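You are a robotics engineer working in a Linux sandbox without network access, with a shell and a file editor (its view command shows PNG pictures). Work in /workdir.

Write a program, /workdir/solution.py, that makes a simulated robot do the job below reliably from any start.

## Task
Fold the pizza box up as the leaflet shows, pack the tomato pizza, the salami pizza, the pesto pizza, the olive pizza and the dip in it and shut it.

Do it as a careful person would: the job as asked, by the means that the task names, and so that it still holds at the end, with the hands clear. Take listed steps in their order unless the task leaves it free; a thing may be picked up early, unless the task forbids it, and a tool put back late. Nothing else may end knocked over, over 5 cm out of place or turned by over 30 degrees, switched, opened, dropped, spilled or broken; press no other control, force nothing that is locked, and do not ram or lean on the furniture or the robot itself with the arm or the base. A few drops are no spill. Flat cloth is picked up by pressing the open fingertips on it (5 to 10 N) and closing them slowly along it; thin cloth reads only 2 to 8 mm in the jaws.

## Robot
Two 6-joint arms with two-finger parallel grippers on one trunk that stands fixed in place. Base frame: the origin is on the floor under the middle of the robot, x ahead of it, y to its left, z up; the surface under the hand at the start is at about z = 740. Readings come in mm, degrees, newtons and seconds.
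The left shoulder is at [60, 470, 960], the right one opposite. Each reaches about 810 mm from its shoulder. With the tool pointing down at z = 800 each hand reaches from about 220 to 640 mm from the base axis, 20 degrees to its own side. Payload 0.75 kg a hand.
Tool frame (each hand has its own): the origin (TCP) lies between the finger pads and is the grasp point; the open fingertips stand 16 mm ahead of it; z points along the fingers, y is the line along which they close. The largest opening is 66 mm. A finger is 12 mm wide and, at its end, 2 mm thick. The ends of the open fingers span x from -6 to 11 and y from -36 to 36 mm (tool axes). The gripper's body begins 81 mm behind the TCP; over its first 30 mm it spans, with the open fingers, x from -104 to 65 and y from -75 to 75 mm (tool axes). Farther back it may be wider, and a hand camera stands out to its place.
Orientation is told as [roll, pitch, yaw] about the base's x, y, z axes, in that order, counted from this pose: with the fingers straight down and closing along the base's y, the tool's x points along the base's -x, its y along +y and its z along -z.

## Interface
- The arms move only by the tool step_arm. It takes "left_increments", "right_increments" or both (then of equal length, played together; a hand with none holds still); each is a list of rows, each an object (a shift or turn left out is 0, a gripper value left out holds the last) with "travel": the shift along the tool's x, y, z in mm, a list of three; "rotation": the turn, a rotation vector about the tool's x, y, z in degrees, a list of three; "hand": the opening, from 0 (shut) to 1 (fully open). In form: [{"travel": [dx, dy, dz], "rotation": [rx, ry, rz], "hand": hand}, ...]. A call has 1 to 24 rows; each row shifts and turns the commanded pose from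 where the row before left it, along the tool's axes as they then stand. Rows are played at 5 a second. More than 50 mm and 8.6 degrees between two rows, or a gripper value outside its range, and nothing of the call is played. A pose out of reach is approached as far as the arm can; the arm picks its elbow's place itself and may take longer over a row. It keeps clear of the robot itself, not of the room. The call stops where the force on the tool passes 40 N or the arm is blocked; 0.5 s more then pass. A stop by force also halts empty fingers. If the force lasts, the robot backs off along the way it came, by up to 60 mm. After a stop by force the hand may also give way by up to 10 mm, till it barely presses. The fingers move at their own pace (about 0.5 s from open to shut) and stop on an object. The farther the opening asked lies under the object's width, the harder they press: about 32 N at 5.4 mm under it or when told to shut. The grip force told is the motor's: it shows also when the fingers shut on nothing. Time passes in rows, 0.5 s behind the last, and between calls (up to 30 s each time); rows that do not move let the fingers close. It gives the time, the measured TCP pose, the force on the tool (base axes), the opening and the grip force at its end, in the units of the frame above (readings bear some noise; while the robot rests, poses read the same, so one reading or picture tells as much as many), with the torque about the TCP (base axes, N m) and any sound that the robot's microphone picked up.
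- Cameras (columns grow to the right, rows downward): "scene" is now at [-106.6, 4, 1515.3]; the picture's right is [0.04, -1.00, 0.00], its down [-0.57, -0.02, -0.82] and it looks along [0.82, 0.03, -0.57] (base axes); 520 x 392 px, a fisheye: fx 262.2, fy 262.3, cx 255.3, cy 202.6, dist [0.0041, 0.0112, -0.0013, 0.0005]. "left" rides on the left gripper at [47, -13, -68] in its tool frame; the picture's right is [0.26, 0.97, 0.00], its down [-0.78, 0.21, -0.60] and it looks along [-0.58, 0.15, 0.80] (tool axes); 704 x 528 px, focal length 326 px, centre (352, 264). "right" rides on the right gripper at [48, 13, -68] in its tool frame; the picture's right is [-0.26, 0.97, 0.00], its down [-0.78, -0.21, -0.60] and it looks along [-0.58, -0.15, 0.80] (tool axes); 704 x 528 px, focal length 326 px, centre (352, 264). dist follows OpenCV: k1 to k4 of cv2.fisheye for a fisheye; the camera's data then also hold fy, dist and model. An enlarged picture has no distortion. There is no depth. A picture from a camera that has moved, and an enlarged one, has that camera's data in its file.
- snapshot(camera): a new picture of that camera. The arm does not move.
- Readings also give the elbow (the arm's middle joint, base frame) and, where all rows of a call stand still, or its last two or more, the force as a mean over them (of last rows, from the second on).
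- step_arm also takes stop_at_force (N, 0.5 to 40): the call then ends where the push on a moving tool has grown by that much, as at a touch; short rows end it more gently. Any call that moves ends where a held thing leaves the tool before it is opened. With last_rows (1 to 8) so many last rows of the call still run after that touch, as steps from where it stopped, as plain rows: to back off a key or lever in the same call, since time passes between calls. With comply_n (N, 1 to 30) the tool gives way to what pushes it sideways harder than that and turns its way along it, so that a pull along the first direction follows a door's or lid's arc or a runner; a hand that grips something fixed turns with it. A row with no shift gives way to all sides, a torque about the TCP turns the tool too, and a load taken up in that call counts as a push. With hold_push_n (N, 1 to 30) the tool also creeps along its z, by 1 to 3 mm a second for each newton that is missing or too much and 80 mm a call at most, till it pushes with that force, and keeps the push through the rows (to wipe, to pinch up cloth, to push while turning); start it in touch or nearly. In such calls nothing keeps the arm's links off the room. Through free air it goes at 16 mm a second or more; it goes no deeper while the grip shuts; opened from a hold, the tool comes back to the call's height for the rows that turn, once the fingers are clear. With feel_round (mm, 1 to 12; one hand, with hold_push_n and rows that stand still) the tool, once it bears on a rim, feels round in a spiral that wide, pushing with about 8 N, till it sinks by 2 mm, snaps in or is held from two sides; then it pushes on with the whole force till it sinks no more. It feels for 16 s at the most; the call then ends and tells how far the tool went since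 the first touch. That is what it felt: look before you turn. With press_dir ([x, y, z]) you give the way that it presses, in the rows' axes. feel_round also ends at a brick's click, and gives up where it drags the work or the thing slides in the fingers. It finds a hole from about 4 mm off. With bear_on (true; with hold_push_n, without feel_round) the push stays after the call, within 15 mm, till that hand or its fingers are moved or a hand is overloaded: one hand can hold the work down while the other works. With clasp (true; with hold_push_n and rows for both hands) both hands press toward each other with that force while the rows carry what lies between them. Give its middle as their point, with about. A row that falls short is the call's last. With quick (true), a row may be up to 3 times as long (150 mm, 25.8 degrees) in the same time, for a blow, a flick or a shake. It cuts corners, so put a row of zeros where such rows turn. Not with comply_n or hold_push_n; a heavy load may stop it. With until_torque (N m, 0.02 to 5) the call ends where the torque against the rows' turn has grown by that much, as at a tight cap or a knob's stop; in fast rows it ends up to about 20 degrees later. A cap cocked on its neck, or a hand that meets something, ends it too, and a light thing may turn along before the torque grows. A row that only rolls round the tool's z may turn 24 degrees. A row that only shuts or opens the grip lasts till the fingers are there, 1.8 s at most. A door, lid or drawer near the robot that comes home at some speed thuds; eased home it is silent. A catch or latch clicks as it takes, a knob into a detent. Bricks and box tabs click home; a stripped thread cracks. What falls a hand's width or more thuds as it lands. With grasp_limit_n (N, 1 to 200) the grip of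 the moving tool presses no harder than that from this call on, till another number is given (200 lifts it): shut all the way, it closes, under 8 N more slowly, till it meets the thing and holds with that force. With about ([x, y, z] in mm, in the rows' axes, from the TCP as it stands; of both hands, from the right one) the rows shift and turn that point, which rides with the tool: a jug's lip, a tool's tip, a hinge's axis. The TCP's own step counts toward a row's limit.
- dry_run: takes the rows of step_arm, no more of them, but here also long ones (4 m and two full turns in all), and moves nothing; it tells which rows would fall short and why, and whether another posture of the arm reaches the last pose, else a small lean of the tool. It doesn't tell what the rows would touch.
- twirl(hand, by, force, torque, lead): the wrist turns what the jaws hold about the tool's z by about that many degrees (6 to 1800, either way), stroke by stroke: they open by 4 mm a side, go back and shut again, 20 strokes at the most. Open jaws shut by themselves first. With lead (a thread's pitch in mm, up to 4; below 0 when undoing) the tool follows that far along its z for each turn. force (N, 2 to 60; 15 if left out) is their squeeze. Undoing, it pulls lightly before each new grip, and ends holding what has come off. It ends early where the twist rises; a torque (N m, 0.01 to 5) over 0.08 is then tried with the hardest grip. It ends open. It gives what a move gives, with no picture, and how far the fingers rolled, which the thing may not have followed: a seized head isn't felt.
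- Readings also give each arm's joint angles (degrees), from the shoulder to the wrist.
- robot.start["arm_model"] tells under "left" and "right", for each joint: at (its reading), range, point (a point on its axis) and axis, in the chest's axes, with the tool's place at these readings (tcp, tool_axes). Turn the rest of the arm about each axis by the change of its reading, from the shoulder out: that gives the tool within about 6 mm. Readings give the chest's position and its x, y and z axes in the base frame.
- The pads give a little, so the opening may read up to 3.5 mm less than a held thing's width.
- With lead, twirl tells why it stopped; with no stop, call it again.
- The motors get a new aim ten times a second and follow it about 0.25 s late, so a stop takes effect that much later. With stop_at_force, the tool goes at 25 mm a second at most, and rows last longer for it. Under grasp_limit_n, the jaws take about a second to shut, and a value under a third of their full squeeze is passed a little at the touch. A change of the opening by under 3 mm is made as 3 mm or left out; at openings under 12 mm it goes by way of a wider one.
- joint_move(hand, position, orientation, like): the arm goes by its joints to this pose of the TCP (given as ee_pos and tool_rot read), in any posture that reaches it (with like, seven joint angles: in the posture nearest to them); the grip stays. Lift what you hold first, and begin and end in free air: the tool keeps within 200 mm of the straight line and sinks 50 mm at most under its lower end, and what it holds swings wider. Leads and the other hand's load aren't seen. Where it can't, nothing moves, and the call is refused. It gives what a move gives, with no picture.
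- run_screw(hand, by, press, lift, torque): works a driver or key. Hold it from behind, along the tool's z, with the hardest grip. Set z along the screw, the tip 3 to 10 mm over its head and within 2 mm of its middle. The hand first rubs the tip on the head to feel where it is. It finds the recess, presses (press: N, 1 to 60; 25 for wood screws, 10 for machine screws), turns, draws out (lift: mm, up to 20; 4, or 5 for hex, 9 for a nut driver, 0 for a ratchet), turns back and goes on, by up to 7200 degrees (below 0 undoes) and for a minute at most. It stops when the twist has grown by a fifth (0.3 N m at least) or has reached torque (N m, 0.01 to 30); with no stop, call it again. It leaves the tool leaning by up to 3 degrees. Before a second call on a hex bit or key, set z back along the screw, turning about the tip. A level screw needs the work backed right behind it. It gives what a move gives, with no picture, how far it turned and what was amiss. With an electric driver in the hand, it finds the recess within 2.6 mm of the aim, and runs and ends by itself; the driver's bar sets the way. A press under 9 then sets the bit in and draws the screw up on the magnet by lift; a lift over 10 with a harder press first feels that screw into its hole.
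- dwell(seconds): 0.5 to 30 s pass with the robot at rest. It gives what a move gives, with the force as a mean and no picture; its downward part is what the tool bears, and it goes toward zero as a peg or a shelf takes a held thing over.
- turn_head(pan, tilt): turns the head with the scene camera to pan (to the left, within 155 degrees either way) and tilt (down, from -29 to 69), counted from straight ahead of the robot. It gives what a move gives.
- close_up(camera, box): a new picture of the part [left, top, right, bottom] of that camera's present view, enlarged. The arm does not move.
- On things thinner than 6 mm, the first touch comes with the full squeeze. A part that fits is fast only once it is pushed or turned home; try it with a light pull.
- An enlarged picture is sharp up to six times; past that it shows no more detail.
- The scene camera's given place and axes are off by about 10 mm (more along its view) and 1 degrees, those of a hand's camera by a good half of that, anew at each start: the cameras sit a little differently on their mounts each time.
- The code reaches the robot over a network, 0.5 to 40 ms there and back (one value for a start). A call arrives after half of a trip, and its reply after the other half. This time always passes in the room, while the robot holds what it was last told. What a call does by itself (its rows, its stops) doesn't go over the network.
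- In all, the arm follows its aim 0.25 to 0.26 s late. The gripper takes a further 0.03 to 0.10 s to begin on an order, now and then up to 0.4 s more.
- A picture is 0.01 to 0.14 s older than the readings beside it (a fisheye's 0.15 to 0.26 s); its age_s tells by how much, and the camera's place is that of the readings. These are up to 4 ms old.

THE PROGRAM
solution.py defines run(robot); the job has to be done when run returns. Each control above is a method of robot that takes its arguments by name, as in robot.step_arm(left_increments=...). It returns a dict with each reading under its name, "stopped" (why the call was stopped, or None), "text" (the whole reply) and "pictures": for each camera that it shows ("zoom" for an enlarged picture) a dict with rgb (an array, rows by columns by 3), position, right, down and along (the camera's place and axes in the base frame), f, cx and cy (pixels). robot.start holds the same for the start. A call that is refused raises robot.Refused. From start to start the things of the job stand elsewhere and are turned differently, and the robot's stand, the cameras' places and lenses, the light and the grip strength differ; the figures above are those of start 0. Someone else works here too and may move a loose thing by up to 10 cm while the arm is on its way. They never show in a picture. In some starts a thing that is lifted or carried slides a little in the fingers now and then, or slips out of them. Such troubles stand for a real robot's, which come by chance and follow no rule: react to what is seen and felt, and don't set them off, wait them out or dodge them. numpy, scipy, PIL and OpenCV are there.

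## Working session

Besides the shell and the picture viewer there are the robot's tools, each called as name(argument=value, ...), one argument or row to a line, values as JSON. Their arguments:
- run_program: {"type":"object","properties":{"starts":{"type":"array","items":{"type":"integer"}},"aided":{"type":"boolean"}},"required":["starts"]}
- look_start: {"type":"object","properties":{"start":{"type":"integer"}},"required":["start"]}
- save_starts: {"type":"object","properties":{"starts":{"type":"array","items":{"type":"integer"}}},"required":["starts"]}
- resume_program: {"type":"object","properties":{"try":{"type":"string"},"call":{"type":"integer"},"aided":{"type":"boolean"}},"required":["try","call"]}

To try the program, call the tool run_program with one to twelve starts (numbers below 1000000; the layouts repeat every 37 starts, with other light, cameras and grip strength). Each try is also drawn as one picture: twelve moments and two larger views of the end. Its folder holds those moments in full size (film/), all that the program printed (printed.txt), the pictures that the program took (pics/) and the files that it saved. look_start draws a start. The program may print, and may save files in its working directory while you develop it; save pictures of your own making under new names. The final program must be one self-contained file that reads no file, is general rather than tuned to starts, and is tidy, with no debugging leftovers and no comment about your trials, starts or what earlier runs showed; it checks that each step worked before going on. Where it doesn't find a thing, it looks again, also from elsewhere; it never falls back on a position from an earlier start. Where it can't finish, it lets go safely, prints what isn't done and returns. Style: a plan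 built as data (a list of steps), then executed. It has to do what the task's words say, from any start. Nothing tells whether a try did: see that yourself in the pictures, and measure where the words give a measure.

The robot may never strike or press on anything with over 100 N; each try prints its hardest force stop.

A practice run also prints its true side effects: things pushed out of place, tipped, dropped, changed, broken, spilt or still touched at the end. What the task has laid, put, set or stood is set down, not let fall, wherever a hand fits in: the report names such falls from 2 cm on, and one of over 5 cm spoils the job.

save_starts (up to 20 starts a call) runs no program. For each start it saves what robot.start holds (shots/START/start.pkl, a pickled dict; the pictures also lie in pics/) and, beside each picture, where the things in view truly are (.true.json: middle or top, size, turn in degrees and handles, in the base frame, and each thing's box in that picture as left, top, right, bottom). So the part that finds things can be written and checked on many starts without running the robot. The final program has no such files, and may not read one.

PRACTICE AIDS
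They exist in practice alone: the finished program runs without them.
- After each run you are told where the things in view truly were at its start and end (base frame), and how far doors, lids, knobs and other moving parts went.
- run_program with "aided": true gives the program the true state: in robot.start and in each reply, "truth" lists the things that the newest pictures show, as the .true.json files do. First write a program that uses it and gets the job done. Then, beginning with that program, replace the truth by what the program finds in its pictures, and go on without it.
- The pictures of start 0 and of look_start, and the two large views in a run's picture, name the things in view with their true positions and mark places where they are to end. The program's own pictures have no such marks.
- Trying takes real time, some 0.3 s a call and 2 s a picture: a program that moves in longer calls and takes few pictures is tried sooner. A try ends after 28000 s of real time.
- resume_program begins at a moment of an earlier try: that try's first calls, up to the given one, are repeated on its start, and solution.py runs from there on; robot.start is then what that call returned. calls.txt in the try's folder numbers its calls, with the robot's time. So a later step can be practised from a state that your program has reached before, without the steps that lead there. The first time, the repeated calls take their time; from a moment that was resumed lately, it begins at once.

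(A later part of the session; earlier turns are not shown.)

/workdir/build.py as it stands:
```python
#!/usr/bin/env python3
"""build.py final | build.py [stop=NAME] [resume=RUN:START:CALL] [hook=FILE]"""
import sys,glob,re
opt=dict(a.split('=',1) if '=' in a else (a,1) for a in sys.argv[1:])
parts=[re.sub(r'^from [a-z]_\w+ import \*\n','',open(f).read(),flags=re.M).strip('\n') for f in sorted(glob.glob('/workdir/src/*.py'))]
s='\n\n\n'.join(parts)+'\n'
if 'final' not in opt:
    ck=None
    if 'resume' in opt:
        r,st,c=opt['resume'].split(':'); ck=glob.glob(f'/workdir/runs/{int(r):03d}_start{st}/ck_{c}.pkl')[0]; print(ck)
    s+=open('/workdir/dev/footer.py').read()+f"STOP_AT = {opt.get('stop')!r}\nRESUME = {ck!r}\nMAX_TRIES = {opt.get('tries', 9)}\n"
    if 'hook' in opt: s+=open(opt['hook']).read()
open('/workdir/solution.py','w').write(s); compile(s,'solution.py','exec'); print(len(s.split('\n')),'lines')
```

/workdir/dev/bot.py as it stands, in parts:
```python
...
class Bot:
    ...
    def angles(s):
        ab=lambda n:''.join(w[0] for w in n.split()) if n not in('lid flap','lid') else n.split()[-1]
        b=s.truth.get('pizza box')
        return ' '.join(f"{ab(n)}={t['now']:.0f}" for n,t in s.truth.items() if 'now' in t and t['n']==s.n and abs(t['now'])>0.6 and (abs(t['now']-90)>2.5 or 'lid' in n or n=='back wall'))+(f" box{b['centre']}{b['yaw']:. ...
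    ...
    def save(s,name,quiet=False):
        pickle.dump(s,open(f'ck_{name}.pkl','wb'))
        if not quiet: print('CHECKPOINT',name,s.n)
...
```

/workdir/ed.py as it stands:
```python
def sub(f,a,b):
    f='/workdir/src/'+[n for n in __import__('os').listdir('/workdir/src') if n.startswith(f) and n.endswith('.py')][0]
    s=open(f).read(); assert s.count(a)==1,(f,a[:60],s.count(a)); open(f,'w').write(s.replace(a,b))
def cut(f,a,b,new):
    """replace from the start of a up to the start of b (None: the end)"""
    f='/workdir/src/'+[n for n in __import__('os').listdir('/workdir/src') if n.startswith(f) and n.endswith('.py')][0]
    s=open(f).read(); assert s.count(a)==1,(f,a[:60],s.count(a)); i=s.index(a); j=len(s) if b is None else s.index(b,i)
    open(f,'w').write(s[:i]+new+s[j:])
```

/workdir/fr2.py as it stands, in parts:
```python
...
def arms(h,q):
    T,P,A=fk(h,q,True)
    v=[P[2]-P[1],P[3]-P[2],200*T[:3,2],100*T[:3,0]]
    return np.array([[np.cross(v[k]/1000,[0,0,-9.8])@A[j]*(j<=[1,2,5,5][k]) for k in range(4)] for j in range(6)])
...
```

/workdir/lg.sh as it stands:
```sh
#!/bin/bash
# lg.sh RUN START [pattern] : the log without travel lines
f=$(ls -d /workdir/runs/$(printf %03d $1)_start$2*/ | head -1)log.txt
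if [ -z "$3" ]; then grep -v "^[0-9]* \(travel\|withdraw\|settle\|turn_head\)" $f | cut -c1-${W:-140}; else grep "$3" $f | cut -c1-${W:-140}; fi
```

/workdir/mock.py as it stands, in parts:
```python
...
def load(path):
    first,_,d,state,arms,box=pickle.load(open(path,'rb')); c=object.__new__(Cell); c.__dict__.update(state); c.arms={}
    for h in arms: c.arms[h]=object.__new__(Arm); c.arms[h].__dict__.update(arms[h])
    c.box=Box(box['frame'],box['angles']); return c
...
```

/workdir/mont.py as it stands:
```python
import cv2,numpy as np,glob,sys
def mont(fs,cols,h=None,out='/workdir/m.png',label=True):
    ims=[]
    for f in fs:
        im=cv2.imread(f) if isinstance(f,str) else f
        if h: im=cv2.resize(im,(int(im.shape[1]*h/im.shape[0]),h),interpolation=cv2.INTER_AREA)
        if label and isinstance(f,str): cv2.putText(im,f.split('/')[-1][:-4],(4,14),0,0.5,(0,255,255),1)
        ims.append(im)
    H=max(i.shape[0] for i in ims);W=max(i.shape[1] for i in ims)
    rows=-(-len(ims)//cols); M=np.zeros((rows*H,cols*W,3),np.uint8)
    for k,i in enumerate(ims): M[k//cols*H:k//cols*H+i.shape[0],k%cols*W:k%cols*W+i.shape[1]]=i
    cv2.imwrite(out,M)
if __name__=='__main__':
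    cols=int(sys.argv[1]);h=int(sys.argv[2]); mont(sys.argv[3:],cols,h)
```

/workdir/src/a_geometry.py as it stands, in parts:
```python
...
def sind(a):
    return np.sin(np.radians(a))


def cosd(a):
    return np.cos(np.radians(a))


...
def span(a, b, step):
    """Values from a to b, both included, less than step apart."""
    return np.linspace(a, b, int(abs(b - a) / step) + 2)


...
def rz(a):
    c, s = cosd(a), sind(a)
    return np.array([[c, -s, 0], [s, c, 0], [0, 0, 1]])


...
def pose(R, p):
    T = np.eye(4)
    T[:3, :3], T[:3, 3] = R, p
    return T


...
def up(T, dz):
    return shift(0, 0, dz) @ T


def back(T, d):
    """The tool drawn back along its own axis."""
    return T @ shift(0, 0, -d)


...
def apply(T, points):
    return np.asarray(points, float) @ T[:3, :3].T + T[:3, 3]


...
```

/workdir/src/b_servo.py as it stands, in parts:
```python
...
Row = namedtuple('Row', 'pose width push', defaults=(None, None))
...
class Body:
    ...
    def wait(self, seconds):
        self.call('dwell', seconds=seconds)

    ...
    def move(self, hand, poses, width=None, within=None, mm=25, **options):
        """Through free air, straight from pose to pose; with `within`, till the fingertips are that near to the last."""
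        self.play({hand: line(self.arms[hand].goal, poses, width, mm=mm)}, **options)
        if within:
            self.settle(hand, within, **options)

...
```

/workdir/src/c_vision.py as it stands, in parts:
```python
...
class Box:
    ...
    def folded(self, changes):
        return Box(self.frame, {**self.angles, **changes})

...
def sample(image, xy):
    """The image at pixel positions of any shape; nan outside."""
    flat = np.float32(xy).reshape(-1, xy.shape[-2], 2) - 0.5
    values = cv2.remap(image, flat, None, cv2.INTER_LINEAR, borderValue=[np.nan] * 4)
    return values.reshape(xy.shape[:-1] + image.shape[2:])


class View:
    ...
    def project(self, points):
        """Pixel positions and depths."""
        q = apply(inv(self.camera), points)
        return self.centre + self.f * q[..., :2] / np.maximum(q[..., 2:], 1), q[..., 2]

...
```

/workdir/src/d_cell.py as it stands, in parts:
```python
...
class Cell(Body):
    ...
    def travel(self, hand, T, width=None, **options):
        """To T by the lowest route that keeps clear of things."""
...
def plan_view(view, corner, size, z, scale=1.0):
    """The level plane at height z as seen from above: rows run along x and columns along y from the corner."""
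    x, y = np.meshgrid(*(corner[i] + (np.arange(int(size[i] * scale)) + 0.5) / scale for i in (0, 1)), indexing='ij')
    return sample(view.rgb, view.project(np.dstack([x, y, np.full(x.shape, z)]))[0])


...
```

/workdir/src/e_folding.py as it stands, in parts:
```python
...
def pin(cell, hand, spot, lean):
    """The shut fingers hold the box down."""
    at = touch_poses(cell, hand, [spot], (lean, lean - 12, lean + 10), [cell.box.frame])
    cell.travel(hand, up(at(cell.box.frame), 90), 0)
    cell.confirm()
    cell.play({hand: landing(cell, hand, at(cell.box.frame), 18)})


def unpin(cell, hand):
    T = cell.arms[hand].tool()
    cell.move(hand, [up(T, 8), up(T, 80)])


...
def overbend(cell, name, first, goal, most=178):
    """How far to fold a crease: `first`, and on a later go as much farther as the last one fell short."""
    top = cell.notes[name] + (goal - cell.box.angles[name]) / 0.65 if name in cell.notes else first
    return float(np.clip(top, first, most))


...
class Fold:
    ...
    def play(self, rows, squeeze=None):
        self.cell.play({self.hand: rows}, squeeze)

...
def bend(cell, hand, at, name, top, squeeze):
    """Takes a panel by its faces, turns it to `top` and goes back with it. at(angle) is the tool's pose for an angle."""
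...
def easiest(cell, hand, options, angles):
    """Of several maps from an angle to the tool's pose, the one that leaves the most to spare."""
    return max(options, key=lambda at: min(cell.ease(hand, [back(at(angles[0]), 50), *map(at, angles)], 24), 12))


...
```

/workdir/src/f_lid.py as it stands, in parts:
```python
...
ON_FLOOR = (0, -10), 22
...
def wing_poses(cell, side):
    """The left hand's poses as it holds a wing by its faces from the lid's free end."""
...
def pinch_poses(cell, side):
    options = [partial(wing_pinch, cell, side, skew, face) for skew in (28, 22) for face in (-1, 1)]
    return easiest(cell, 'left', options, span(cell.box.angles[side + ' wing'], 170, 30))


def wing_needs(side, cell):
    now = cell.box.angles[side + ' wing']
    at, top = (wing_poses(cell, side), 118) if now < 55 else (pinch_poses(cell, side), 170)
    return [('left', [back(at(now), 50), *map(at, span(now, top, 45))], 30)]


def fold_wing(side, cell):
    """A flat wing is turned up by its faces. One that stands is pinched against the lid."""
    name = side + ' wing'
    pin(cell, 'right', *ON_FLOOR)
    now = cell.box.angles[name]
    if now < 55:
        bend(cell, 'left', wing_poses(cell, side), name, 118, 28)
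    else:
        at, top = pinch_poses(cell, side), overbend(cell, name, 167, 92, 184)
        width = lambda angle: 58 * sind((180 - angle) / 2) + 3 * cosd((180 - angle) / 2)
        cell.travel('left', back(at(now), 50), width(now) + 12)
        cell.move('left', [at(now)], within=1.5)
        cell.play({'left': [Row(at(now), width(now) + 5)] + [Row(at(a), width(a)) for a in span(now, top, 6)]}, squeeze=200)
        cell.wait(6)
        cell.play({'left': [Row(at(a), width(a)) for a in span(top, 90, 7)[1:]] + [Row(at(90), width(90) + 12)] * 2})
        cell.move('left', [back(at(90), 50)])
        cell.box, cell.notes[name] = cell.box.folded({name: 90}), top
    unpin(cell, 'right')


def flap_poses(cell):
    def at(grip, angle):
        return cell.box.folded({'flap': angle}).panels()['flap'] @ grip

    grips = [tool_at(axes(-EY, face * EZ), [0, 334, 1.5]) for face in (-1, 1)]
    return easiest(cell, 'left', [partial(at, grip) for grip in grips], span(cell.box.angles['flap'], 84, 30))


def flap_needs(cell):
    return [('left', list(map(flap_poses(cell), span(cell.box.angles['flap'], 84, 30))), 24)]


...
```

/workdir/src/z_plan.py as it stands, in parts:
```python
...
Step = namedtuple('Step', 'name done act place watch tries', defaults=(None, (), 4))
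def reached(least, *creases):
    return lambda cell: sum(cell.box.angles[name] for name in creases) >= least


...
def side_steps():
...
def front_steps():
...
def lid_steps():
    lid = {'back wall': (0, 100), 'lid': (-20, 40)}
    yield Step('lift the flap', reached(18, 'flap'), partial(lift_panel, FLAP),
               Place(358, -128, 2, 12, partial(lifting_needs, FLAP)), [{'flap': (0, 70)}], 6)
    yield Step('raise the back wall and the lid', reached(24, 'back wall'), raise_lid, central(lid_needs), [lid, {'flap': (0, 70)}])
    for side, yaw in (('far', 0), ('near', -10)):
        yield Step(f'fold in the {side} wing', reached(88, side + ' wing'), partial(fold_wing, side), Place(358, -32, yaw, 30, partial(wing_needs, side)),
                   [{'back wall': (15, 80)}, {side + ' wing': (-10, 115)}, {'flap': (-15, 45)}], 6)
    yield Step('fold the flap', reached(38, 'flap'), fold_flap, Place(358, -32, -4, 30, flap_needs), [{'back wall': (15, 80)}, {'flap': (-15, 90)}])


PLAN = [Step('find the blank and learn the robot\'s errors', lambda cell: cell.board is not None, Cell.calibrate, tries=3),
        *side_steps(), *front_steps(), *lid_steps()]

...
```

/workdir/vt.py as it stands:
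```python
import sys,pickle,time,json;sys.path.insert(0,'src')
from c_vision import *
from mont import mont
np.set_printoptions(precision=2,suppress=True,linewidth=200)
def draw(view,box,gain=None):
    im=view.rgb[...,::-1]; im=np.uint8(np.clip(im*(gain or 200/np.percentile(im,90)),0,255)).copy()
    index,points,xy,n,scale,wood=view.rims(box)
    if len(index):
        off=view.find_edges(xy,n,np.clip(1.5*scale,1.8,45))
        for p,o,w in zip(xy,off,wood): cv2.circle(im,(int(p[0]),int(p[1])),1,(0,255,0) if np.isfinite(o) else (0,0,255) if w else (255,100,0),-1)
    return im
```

```bash
cd /workdir && cat > e1.py <<'EOF'
from ed import *
cut('f','def wing_needs(side, cell):','def flap_poses(cell):','''def wing_needs(side, cell):
    now = cell.box.angles[side + ' wing']
    ways = [(pinch_poses(cell, side), max(now, 65), 170)] + [(wing_poses(cell, side), now, 118)] * int(now < 55)
    return [('left', [back(at(start), 50), *map(at, span(start, top, 45))], 30) for at, start, top in ways]


def pinch_wing(cell, side, top, rest):
    """Pinches a standing wing against the lid to `top`, and lets it back to where it will rest."""
    def width(angle):
        return 58 * sind((180 - angle) / 2) + 3 * cosd((180 - angle) / 2)

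    at, now = pinch_poses(cell, side), cell.box.angles[side + ' wing']
    if not np.allclose(cell.arms['left'].goal, back(at(now), 50)):
        cell.travel('left', back(at(now), 50), width(now) + 12)
    cell.move('left', [at(now)], within=1.5)
    cell.play({'left': [Row(at(now), width(now) + 5)] + [Row(at(a), width(a)) for a in span(now, top, 6)]}, squeeze=200)
    cell.wait(6)
    cell.play({'left': [Row(at(a), width(a)) for a in span(top, rest, 7)[1:]] + [Row(at(rest), width(rest) + 12)] * 2})
    cell.move('left', [back(at(rest), 50)])
    cell.box, cell.felt = cell.box.folded({side + ' wing': rest}), [side + ' wing']


def fold_wing(side, cell):
    """A flat wing is turned up by its faces, and then pinched: once to stand it upright and once to set its angle."""
    name = side + ' wing'
    pin(cell, 'right', *ON_FLOOR)
    if cell.box.angles[name] < 55:
        bend(cell, 'left', wing_poses(cell, side), name, 118, 28)
    if cell.box.angles[name] < 78:
        pinch_wing(cell, side, 160, 84)
    top = overbend(cell, name, 162, 94, 184)
    pinch_wing(cell, side, top, 92)
    cell.notes[name] = top
    unpin(cell, 'right')


''')
sub('f',"""    return easiest(cell, 'left', options, span(cell.box.angles[side + ' wing'], 170, 30))""","""    return easiest(cell, 'left', options, span(65, 170, 30))""")
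sub('z',"reached(88, side + ' wing')","reached(90, side + ' wing')")
EOF
python3 e1.py; ls runs/09*_start2 runs/089_start2 | head -60; grep RESULT runs/08[79]_start2/log.txt runs/090_start2/log.txt | cut -c1-170; cat hook_food.py
```

```text
runs/089_start2:
calls.txt
ck_488.pkl
ck_524.pkl
ck_555.pkl
ck_574.pkl
ck_599.pkl
ck_625.pkl
ck_645.pkl
ck_673.pkl
ck_722.pkl
ck_759.pkl
ck_804.pkl
film
film.png
log.txt
pics
printed.txt
solution.py

runs/090_start2:
calls.txt
ck_574.pkl
ck_597.pkl
ck_621.pkl
ck_652.pkl
ck_675.pkl
ck_693.pkl
film
film.png
log.txt
pics
printed.txt
solution.py
runs/087_start2/log.txt:488 ==== RESULT 447 roll the inner wall in a fw=90(90) wt=88(82) iw=103(97) ok t68
runs/087_start2/log.txt:524 ==== RESULT 488 lift the flap flap=25(25) ok t120
runs/087_start2/log.txt:562 ==== RESULT 524 raise the back wall and  bw=1(0) lid=-1(0) flap=24(26)  t199
runs/087_start2/log.txt:588 ==== RESULT 562 raise the back wall and  bw=1(0) lid=-1(0) flap=25(26)  t257
runs/087_start2/log.txt:612 ==== RESULT 588 raise the back wall and  bw=1(0) lid=-1(0) flap=26(28)  t320
runs/089_start2/log.txt:524 ==== RESULT 488 lift the flap flap=25(26) ok t55
runs/089_start2/log.txt:555 ==== RESULT 524 raise the back wall and  bw=37(36) lid=-2(-1) flap=27(26) ok t119
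runs/089_start2/log.txt:574 ==== RESULT 555 fold in the far wing bw=37(37) fwg=66(67)  t169
runs/089_start2/log.txt:599 ==== RESULT 574 fold in the far wing bw=37(37) fwg=90(92)  t222
runs/089_start2/log.txt:625 ==== RESULT 599 fold in the far wing bw=37(37) fwg=101(102) ok t275
runs/089_start2/log.txt:645 ==== RESULT 625 fold in the near wing bw=36(37) nwg=68(67)  t327
runs/089_start2/log.txt:673 ==== RESULT 645 fold in the near wing bw=26(28) nwg=57(67)  t369
runs/089_start2/log.txt:722 ==== RESULT 673 fold in the near wing bw=16(18) nwg=59(67)  t447
runs/089_start2/log.txt:759 ==== RESULT 722 fold in the near wing bw=77(18) nwg=65(67)  t517
runs/089_start2/log.txt:804 ==== RESULT 759 fold in the near wing bw=9(18) nwg=66(67)  t586
runs/089_start2/log.txt:823 ==== RESULT 804 fold in the near wing bw=77(17) nwg=80(67)  t619
runs/090_start2/log.txt:597 ==== RESULT 574 fold in the far wing bw=38(37) fwg=87(88) flap=21(20)  t57
runs/090_start2/log.txt:621 ==== RESULT 597 fold in the far wing bw=37(37) fwg=102(103) flap=22(20) ok t109
runs/090_start2/log.txt:652 ==== RESULT 621 fold in the near wing bw=37(36) nwg=57(68) flap=19(20)  t180
runs/090_start2/log.txt:675 ==== RESULT 652 fold in the near wing bw=37(36) nwg=86(85) flap=19(20)  t231
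runs/090_start2/log.txt:693 ==== RESULT 675 fold in the near wing bw=38(37) nwg=103(102) flap=19(20) ok t280
runs/090_start2/log.txt:714 ==== RESULT 693 fold the flap bw=37(37) flap=47(47) ok t328
def HOOK(cell):
    for hand, arm in cell.arms.items():
        cell.regain_track(hand)
        arm.mount = inv(arm.reading) @ stated_camera(cell.call('snapshot', camera=hand)['pictures'][hand])
    cell.withdraw(*SIDE, to=PARKED)
    cell.box = cell.sight_blank()
    edges = cell.box.edges()
    views = [cell.head_view(edges[part]) for part in (EDGE_POINTS[:, 1] < 100, EDGE_POINTS[:, 1] > 60)]
    seen = Fit(views, cell.box, (0.7, 0.7, 2, 30, 30, 15), radii=(10, 6, 4, 3, 2, 1.5, 1.5))
    b = _D['truth']['pizza box']; cell.box = Box(on_table(*b['centre'][:2], b['yaw']))
    cell.head_mount = inv(views[0].camera) @ cell.box.frame @ inv(seen.box.frame) @ views[0].camera
    table = cell.table_view(); cell.board = find_board(table); e, s, r, l = cell.board
    V = [table, cell.head_view([[e + s * y + dx, y, BOARD] for y in (r, l) for dx in (0, 150)])]
    V += [cell.head_view([[e + s * y + dx, y, BOARD] for y in ys for dx in (0, 90)]) for ys in ((r, (r + l) / 2 + 40), ((r + l) / 2 - 40, l))]
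    for v in V: v.fields = {}
    _pk.dump(([v.__dict__ for v in V], cell.board, _D['truth'], cell.box.frame), open('food.pkl', 'wb'))
    raise Trouble('data')
```

```bash
cd /workdir && cat > fd.py <<'EOF'
from mock import *
def food(s):
    V,board,T,B=pickle.load(open(f'/workdir/runs/091_start{s}/food.pkl','rb')); out=[]
    for d in V: v=object.__new__(View); v.__dict__.update(d); out.append(v)
    return out,board,T,B
NAMES=('tomato pizza','salami pizza','pesto pizza','olive pizza','dip')
EOF
cat > t23.py <<'EOF'
from fd import *
ims=[]
for s in (0,1,4,7,9,12,14,18):
    V,board,T,B=food(s)
    print(s,[v.rgb.shape for v in V],[round(v.f) for v in V],np.round(board,2),[(n[:3],T[n]['centre'],T[n]['yaw']) for n in NAMES if n in T])
    e,sl,r,l=board
    p=plan_view(V[1],(e-30,r-30),(190,560),769,1.6)
    ims.append(np.nan_to_num(p[::-1,::-1]).astype(np.uint8))
print(T.keys()); print(T.get('leaflet'))
Image.fromarray(np.vstack([np.hstack(ims[i:i+2]) for i in range(0,8,2)])).save('m.png')
EOF
python3 t23.py
```

```text
0 [(520, 520, 3), (520, 520, 3), (520, 520, 3), (520, 520, 3)] [458, 982, 1533, 1574] [ 567.08    0.06 -255.7   203.7 ] [('tom', [613.0, 162.0, 759.0], -91.0), ('sal', [606.0, 64.0, 759.0], -96.0), ('pes', [599.0, -34.0, 759.0], -92.0), ('oli', [592.0, -131.0, 759.0], -97.0), ('dip', [586.0, -222.0, 763.0], -94.0)]
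1 [(520, 520, 3), (520, 520, 3), (520, 520, 3), (520, 520, 3)] [467, 987, 1531, 1555] [ 558.71   -0.03 -379.68   81.68] [('tom', [591.0, 44.0, 759.0], -86.0), ('sal', [594.0, -53.0, 759.0], -91.0), ('pes', [596.0, -151.0, 759.0], -87.0), ('oli', [599.0, -249.0, 759.0], -92.0), ('dip', [601.0, -340.0, 763.0], -89.0)]
4 [(520, 520, 3), (520, 520, 3), (520, 520, 3), (520, 520, 3)] [474, 974, 1542, 1546] [ 494.94    0.02 -211.66  251.66] [('tom', [533.0, 209.0, 759.0], -88.0), ('sal', [530.0, 111.0, 759.0], -93.0), ('pes', [528.0, 13.0, 759.0], -89.0), ('oli', [526.0, -85.0, 759.0], -94.0), ('dip', [524.0, -176.0, 763.0], -91.0)]
7 [(520, 520, 3), (520, 520, 3), (520, 520, 3), (520, 520, 3)] [463, 949, 1509, 1480] [ 505.51   -0.05 -156.66  306.66] [('tom', [524.0, 266.0, 759.0], -84.0), ('sal', [530.0, 168.0, 759.0], -89.0), ('pes', [535.0, 70.0, 759.0], -85.0), ('oli', [540.0, -27.0, 759.0], -90.0), ('dip', [544.0, -118.0, 763.0], -87.0)]
9 [(520, 520, 3), (520, 520, 3), (520, 520, 3), (520, 520, 3)] [458, 954, 1468, 1513] [ 534.79    0.   -399.66   63.66] [('tom', [567.0, 25.0, 759.0], -87.0), ('sal', [567.0, -73.0, 759.0], -92.0), ('pes', [568.0, -171.0, 759.0], -88.0), ('oli', [568.0, -269.0, 759.0], -93.0), ('dip', [569.0, -360.0, 763.0], -90.0)]
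12 [(520, 520, 3), (520, 520, 3), (520, 520, 3), (520, 520, 3)] [466, 974, 1531, 1537] [ 523.83    0.08 -264.66  198.66] [('tom', [555.0, -228.0, 759.0], 88.0), ('sal', [563.0, -131.0, 759.0], 83.0), ('pes', [571.0, -33.0, 759.0], 87.0), ('oli', [579.0, 65.0, 759.0], 82.0), ('dip', [586.0, 155.0, 763.0], 85.0)]
14 [(520, 520, 3), (520, 520, 3), (520, 520, 3), (520, 520, 3)] [460, 990, 1548, 1578] [ 572.14    0.07 -191.68  267.68] [('tom', [620.0, 228.0, 759.0], -91.0), ('sal', [614.0, 131.0, 759.0], -96.0), ('pes', [607.0, 33.0, 759.0], -92.0), ('oli', [601.0, -65.0, 759.0], -97.0), ('dip', [595.0, -156.0, 763.0], -94.0)]
18 [(520, 520, 3), (520, 520, 3), (520, 520, 3), (520, 520, 3)] [457, 944, 1474, 1494] [ 488.82   -0.07 -378.69   83.69] [('tom', [518.0, 46.0, 759.0], -83.0), ('sal', [525.0, -52.0, 759.0], -88.0), ('pes', [532.0, -150.0, 759.0], -84.0), ('oli', [539.0, -247.0, 759.0], -89.0), ('dip', [546.0, -338.0, 763.0], -86.0)]
dict_keys(['pizza box', 'tomato pizza', 'inside', 'salami pizza', 'pesto pizza', 'olive pizza', 'dip', 'inner wall', 'wall top', 'front wall', 'left front ear', 'right front ear', 'battery barrel', 'microphone handle', 'left side', 'right side', 'slim battery', 'cell holder'])
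None
```

View /workdir/m.png

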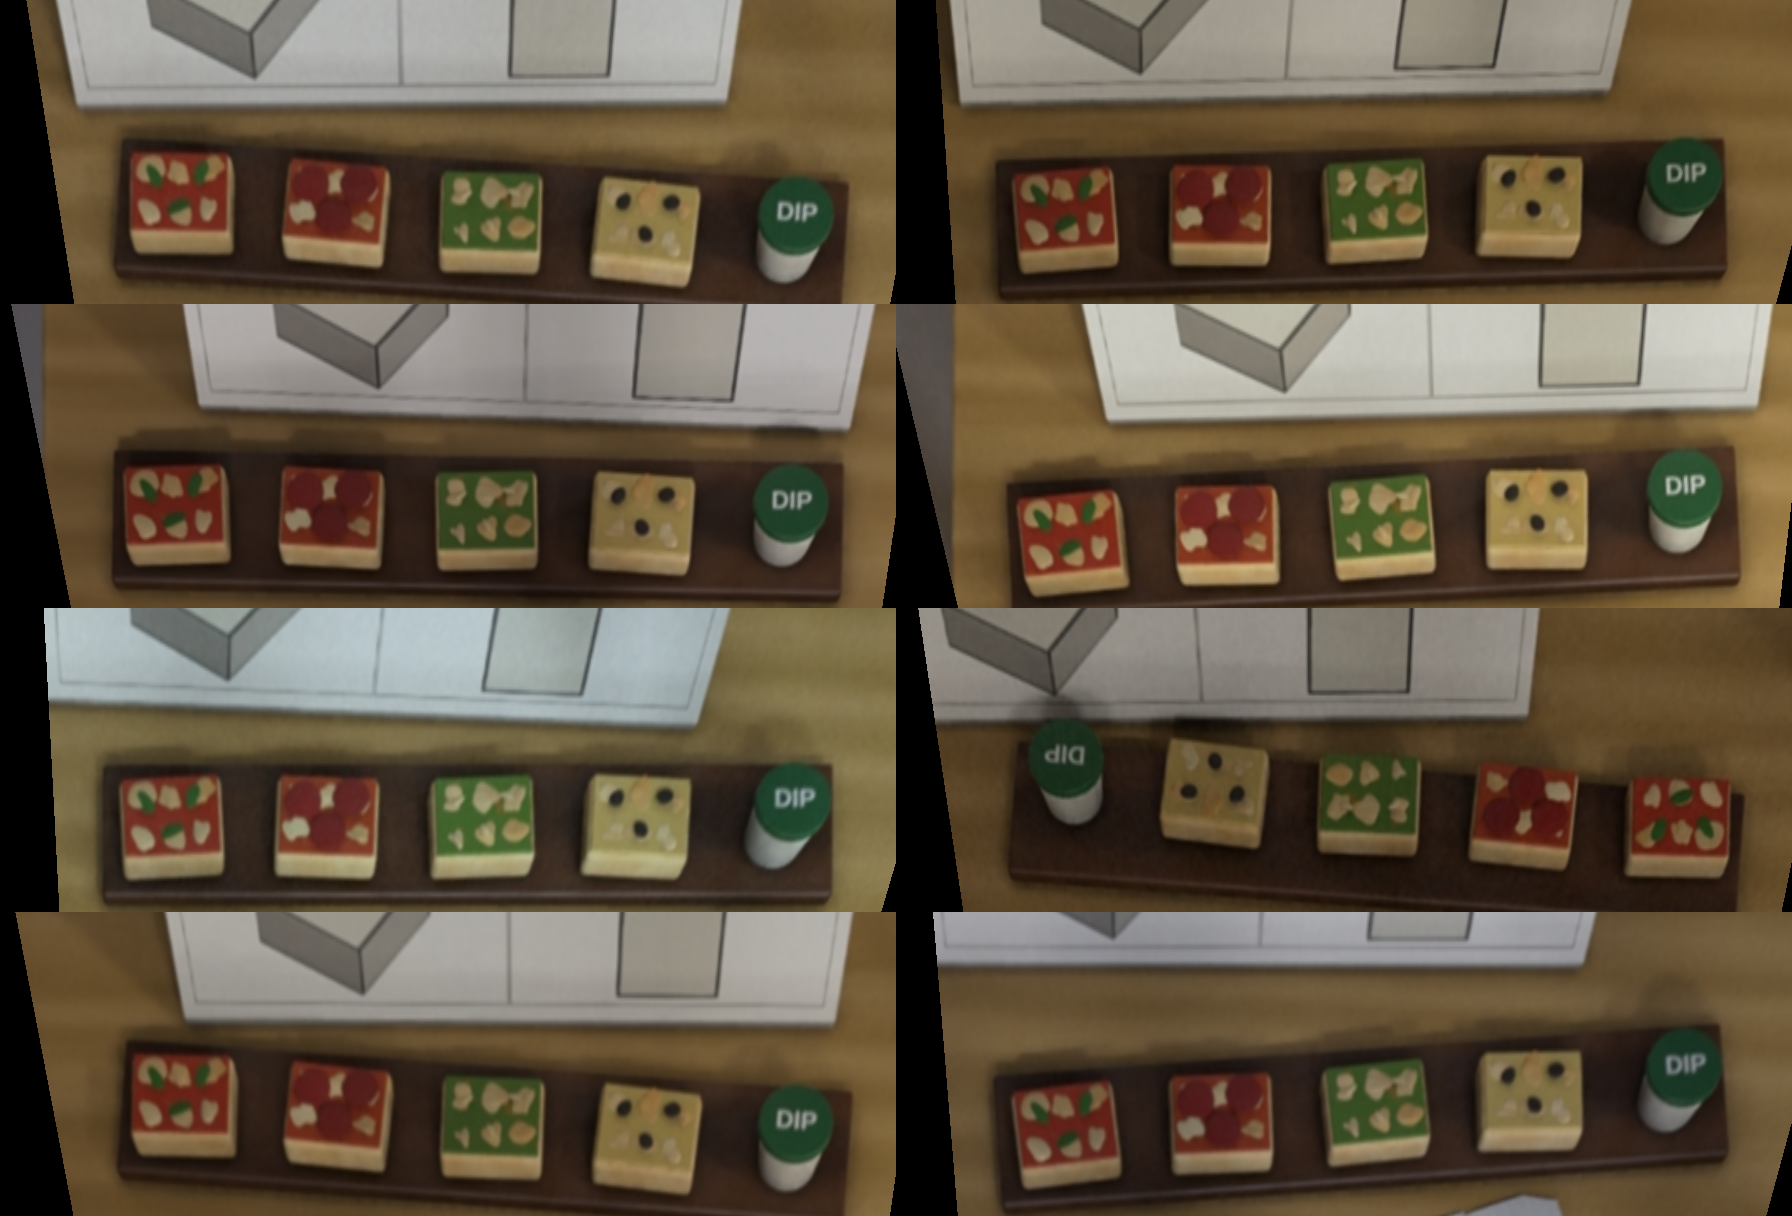

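```bash
cd /workdir && cat > t24.py <<'EOF'
from fd import *
def patch(v,F,hx,hy,s):
    g=np.stack(np.meshgrid(np.arange(-hx,hx,1/s)+.5/s,np.arange(-hy,hy,1/s)+.5/s,[0]),-1)[:,:,0]
    return sample(v.rgb,v.project(apply(F,g))[0])
acc={n:[] for n in NAMES}
for s in (0,1,4,7,9,12,14,18):
    V,board,T,B=food(s)
    card=np.nanmedian(patch(V[0],up(B,3),60,60,.5).reshape(-1,3),axis=0); print(s,card)
    for n in NAMES:
        t=T[n]; F=pose(rz(t['yaw']),[*t['centre'][:2],777 if n=='dip' else 769])
        ps=[patch(v,F,40,35,4) for v in V[2:]]; p=min(ps,key=lambda p:np.isnan(p).sum())
        acc[n].append(p/card)
rows=[]
import pickle
mean={}
for n in NAMES:
    ref=np.float32(np.nan_to_num(acc[n][0])); al=[]
    for k,p in enumerate(acc[n]):
        p=np.float32(np.nan_to_num(p)); W=np.eye(2,3,dtype=np.float32); m=np.zeros(ref.shape[:2],np.uint8); m[45:-45,40:-40]=1
        try: cc,W=cv2.findTransformECC(ref[...,1],p[...,1],W,cv2.MOTION_EUCLIDEAN,(3,50,1e-5),m,5)
        except Exception as e: cc=0
        c=np.array([160,140]); print(n[:3],k,round(cc,2),(W[:,:2]@c+W[:,2]-c)/4,round(np.degrees(W[1,0]),1),end=' | ')
        if k!=5: al.append(cv2.warpAffine(p,W,ref.shape[1::-1],flags=cv2.WARP_INVERSE_MAP|1))
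    print()
    mean[n]=np.mean(al,axis=0); rows.append(mean[n])
pickle.dump(mean,open('/tmp/mean.pkl','wb'))
im=np.clip(np.hstack(rows)*200,0,255).astype(np.uint8).copy()
for i in range(5):
    cv2.rectangle(im,(i*320+160-128,140-104),(i*320+160+128,140+104),(0,255,255),1)
Image.fromarray(im).save('m.png')
EOF
python3 t24.py; cat >> src/z_plan.py <<'EOF'
EOF
python3 - <<'EOF'
import sys; sys.path.insert(0,'/workdir')
from ed import *
sub('z',"*side_steps(), *front_steps(), *lid_steps()]","*side_steps(), *front_steps(), *lid_steps(), Step('pack', lambda cell: False, lambda cell: None, tries=1)]")
EOF
./build.py resume=89:2:555
```

```text
0 [150.84 152.68 152.28]
1 [138.76 135.63 127.11]
4 [117.83 116.39 116.71]
7 [135.71 133.42 125.76]
9 [123.44 134.31 136.21]
12 [89.99 87.29 83.58]
14 [140.33 138.82 135.31]
18 [111.19 113.66 119.15]
tom 0 1.0 [-0. -0.] 0.0 | tom 1 0.98 [-0.74  2.85] 0.1 | tom 2 1.0 [-0.49  1.9 ] -0.5 | tom 3 1.0 [0.69 4.23] -0.5 | tom 4 0.99 [2.27 3.03] -0.5 | tom 5 0.93 [2.81 5.13] 0.4 | tom 6 1.0 [2.94 4.11] -0.6 | tom 7 0.99 [1.1  2.89] -0.3 | 
sal 0 1.0 [-0. -0.] 0.0 | sal 1 0.99 [0.33 1.79] 0.1 | sal 2 1.0 [-0.15  2.2 ] -0.5 | sal 3 1.0 [0.54 2.4 ] -0.5 | sal 4 0.99 [2.54 2.41] -0.5 | sal 5 0.92 [3.44 5.02] 0.3 | sal 6 0.99 [3.59 2.53] -0.5 | sal 7 0.99 [1.18 2.22] -0.4 | 
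pes 0 1.0 [-0. -0.] 0.0 | pes 1 0.99 [1.03 1.23] 0.1 | pes 2 0.98 [0.38 1.48] -0.3 | pes 3 0.99 [0.98 1.07] -0.4 | pes 4 0.99 [2.87 0.06] -0.5 | pes 5 0.68 [3.54 5.33] 0.7 | pes 6 0.99 [4.06 0.85] -0.6 | pes 7 0.99 [1.18 1.08] -0.3 | 
oli 0 1.0 [-0. -0.] 0.0 | oli 1 0.98 [0.23 0.17] 0.2 | oli 2 0.97 [-0.33  0.55] -0.4 | oli 3 0.99 [1.2 0.2] -0.6 | oli 4 0.98 [ 2.56 -0.43] -0.6 | oli 5 0.51 [2.82 3.97] 0.7 | oli 6 1.0 [ 3.2  -0.98] -0.6 | oli 7 0.99 [1.45 0.44] -0.4 | 
dip 0 1.0 [0. 0.] 0.0 | dip 1 0.76 [0.86 0.19] -3.2 | dip 2 0.98 [-0.1   0.27] -0.9 | dip 3 0.99 [1.42 0.29] -0.7 | dip 4 0.6 [-1.47 -2.7 ] -3.2 | dip 5 0.43 [-0.59  1.47] 7.0 | dip 6 0.99 [ 3.23 -2.02] 1.1 | dip 7 0.73 [ 1.32 -1.06] -7.1 | 
/workdir/runs/089_start2/ck_555.pkl
1802 lines
```

View /workdir/m.png

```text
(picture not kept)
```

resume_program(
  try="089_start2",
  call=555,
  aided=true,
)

```text
start 2: the program ran to its end; ended at 1194 s after 148 calls; force stops 0; side effects: none; picture: runs/092_start2/film.png
truly, at the start (base frame, mm): pizza box middle [271.0, 4.0, 741.0], turned 1.0 degrees; tomato pizza middle [528.0, 186.0, 759.0], turned -87.0 degrees; pizza box inside top [271.0, 5.0, 743.0], turned 1.0 degrees; salami pizza middle [528.0, 88.0, 759.0], turned -92.0 degrees; pesto pizza middle [527.0, -10.0, 759.0], turned -88.0 degrees; olive pizza middle [527.0, -108.0, 759.0], turned -93.0 degrees; dip middle [527.0, -199.0, 763.0], turned -90.0 degrees; pizza box wall top middle [273.0, -141.0, 741.0], turned to -0.0 degrees (shut 90.0, open 0.0); pizza box front wall middle [273.0, -113.0, 741.0], turned to -0.0 degrees (shut 90.0, open 0.0); pizza box right front ear middle [384.0, -112.0, 741.0], turned to -0.0 degrees (shut 90.0, open 0.0);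 pizza box inner wall middle [274.0, -169.0, 741.0], turned to 0.0 degrees (shut 90.0, open 0.0); pizza box right side middle [382.0, 6.0, 741.0], turned to 0.0 degrees (shut 90.0, open 0.0); pizza box back wall middle [268.0, 120.0, 741.0], turned to -0.0 degrees (shut 90.0, open 0.0); pizza box right back ear middle [380.0, 122.0, 741.0], turned to 0.0 degrees (shut 90.0, open 0.0); pizza box right lid wing middle [368.0, 237.0, 741.0], turned to 0.0 degrees (shut 90.0, open 0.0); pizza box lid middle [266.0, 232.0, 741.0], turned to 0.0 degrees (shut 90.0, open 0.0)
truly, at the end (base frame, mm): pizza box middle [360.0, -32.0, 741.0], turned -12.0 degrees; tomato pizza middle [529.0, 186.0, 759.0], turned -87.0 degrees; pizza box inside top [360.0, -31.0, 743.0], turned -12.0 degrees; salami pizza middle [528.0, 88.0, 759.0], turned -92.0 degrees; pesto pizza middle [528.0, -10.0, 759.0], turned -88.0 degrees; olive pizza middle [527.0, -108.0, 759.0], turned -93.0 degrees; dip middle [527.0, -199.0, 763.0], turned -90.0 degrees; battery barrel middle [298.0, -397.0, 783.0], turned -90.0 degrees; pizza box lid flap middle [415.0, 239.0, 890.0], turned to 46.6 degrees (shut 90.0, open 0.0); microphone handle middle [418.0, -407.0, 792.0], turned -90.0 degrees; cell holder middle [298.0, -437.0, 753.0], turned -90.0 degrees; pizza box left lid wing middle [321.0, 174.0, 838.0], turned to 96.9 degrees (shut 90.0, open 0.0); pizza box wall top middle [342.0, -119.0, 792.0], turned to 81.7 degrees (shut 90.0, open 0.0); pizza box front wall middle [341.0, -122.0, 767.0], turned to 89.5 degrees (shut 90.0, open 0.0); pizza box inner wall middle [343.0, -115.0, 768.0], turned to 97.4 degrees (shut 90.0, open 0.0); pizza box lid middle [400.0, 167.0, 820.0], turned to -0.5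 degrees (shut 90.0, open 0.0)
truly, parts that move: pizza box wall top turns from 90 (shut) to 0 (open) degrees: -0 at the start, -0 to 81.9 on the way, 81.7 at the end; pizza box front wall turns from 90 (shut) to 0 (open) degrees: -0 at the start, -0 to 89.5 on the way, 89.5 at the end; pizza box right front ear turns from 90 (shut) to 0 (open) degrees: -0 at the start, -0 to 89.6 on the way, 89.6 at the end; pizza box inner wall turns from 90 (shut) to 0 (open) degrees: 0 at the start, 0 to 97.4 on the way, 97.4 at the end; pizza box right side turns from 90 (shut) to 0 (open) degrees: 0 at the start, 0 to 89.9 on the way, 89.9 at the end; pizza box back wall turns from 90 (shut) to 0 (open) degrees: -0 at the start, -0.1 to 90 on the way, 35.6 at the end; pizza box right back ear turns from 90 (shut) to 0 (open) degrees: 0 at the start, 0 to 88.5 on the way, 88.4 at the end; pizza box right lid wing turns from 90 (shut) to 0 (open) degrees: 0 at the start, -0.3 to 172 on the way, 102.3 at the end
calls 703 first not done: pack
```

```bash
cd /workdir && W=150 ./lg.sh 92 2 "RESULT\|pinch_wing\|END"
```

```text
569 pinch_wing l:e[ 0.6  0.8 -0.4] F[ 0. -0.  1.] w61.6 g0.1  
570 pinch_wing l:e[3.5 2.  2.1] F[-1.  1.  1.] w13.7 g3.2 fwg=143 box353,-35,741,5,0 stopped in row 18 (left hand): the held thing left the tool; the 
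571 pinch_wing l:e[3.1 2.8 0.1] F[-1.  5.  4.] w14.0 g3.8 r:e[-3.1  1.5 -0.1] F[-2. -0. 20.] w0.0 g19.3 fwg=142 
572 pinch_wing  
573 pinch_wing l:e[-1.6  0.4 -3.2] F[ 1. -0.  1.] w56.6 g0.0 fwg=82 
574 pinch_wing l:e[-1.9 -1.9 -1.6] F[-1.  0. -2.] w56.6 g0.2  
575 pinch_wing l:e[-0.5  0.4 -0.7] F[1. 0. 1.] w56.6 g0.0  
576 pinch_wing l:e[ 2.2  1.2 -1. ] F[-1.  0.  0.] w10.4 g4.1 fwg=152 stopped in row 16 (left hand): the held thing left the tool; the commanded pose i
577 pinch_wing l:e[ 2.2  0.4 -0.3] F[ 2. -1. -3.] w10.6 g4.5 r:e[-3.2  1.7 -0.1] F[-4.  0. 20.] w0.0 g19.1  
578 pinch_wing  
579 pinch_wing l:e[-0.5 -0.3 -2.3] F[2. 1. 1.] w54.6 g0.0 fwg=86 
580 pinch_wing l:e[-1.2 -0.7 -3.6] F[-0.  1. -2.] w54.6 g0.2  
592 ==== RESULT 555 fold in the far wing bw=38(37) fwg=85(86) flap=21(20)  t116
597 pinch_wing l:e[ 0.4 -0.2 -0.7] F[ 1. -0.  1.] w56.6 g0.0  
598 pinch_wing l:e[4.2 0.8 1.7] F[ 3.  0. -1.] w5.6 g4.9 fwg=172 box353,-34,741,6,0 
599 pinch_wing  
600 pinch_wing l:e[ 0.6 -0.9  0.1] F[0. 0. 0.] w54.6 g0.1 fwg=102 
601 pinch_wing l:e[ 0.8 -1.5  0.4] F[-1.  0. -2.] w54.6 g0.1  
609 ==== RESULT 592 fold in the far wing bw=38(37) fwg=102(102) flap=21(20) ok t168
635 pinch_wing l:e[-0.3  1.1 -1. ] F[-0.  0.  3.] w61.9 g0.1  
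638 pinch_wing l:e[-2.3 -0.5  0.1] F[-1.  2.  0.] w13.7 g3.6 lid=-1 nwg=146 box357,-33,741,-10,0 
639 pinch_wing  
640 pinch_wing l:e[ 0.2  0.1 -0. ] F[-1.  0.  1.] w57.4 g0.0 nwg=86 
641 pinch_wing l:e[ 0.3 -1.1  0.2] F[ 2. -0. -3.] w57.4 g0.1  
642 pinch_wing l:e[ 0.1 -0.  -0. ] F[-0.  2.  2.] w57.4 g0.1  
643 pinch_wing l:e[-1.  -0.8 -0.3] F[-1.  1.  1.] w12.3 g2.7 nwg=149 box358,-33,741,-11,0 stopped in row 16 (left hand): the held thing left the tool;
644 pinch_wing l:e[-1.   0.6 -1.6] F[0. 1. 1.] w13.2 g3.1 r:e[ 0.5 -1.  -0.3] F[ 0. -1. 22.] w0.0 g18.4 bw=36 nwg=144 
645 pinch_wing  
646 pinch_wing l:e[-1.2  0.6 -1.8] F[-2.  1.  2.] w54.0 g0.1 nwg=89 
647 pinch_wing l:e[-0.6 -0.5 -1.6] F[ 2.  0. -4.] w54.0 g0.1  
659 ==== RESULT 609 fold in the near wing bw=37(36) nwg=90(89) flap=20(20)  t301
664 pinch_wing l:e[0.6 0.3 0.6] F[-2.  1.  1.] w54.9 g0.1  
665 pinch_wing l:e[-1.4 -0.2 -0.7] F[-0.  0.  1.] w10.1 g2.8 bw=37 lid=-2 nwg=162 box360,-32,741,-11,0 stopped in row 16 (left hand): the held thing l
666 pinch_wing l:e[-1.8  0.3 -1. ] F[ 0. -0.  1.] w8.7 g3.6 r:e[-0.8  0.2  0.2] F[-2. -0.  3.] w0.0 g18.9 nwg=165 stopped in row 2 (left hand): the he
667 pinch_wing l:e[-1.3 -0.6  0.2] F[-3.  1.  1.] w8.7 g4.3 r:e[-0.4  0.2 -0.2] F[-2. -1. 21.] w0.0 g19.0 box360,-31,741,-11,0 
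668 pinch_wing  
669 pinch_wing l:e[ 0.4  0.4 -1.1] F[-2. -1.  1.] w54.6 g0.1 nwg=97 
670 pinch_wing l:e[ 0.7 -1.  -2.7] F[ 2. -0. -3.] w54.6 g0.0  
682 ==== RESULT 659 fold in the near wing bw=37(37) nwg=98(97) flap=19(20) ok t352
700 ==== RESULT 682 fold the flap bw=37(36) flap=46(47) ok t395
703 ==== RESULT 700 pack  t398
703 END fw=90 wt=82 iw=97 bw=36 flap=47 fs=90 ffe=90 fbe=88 fwg=102 ns=89 nfe=90 nbe=88 nwg=97 box360,-32,741,-12,0
```

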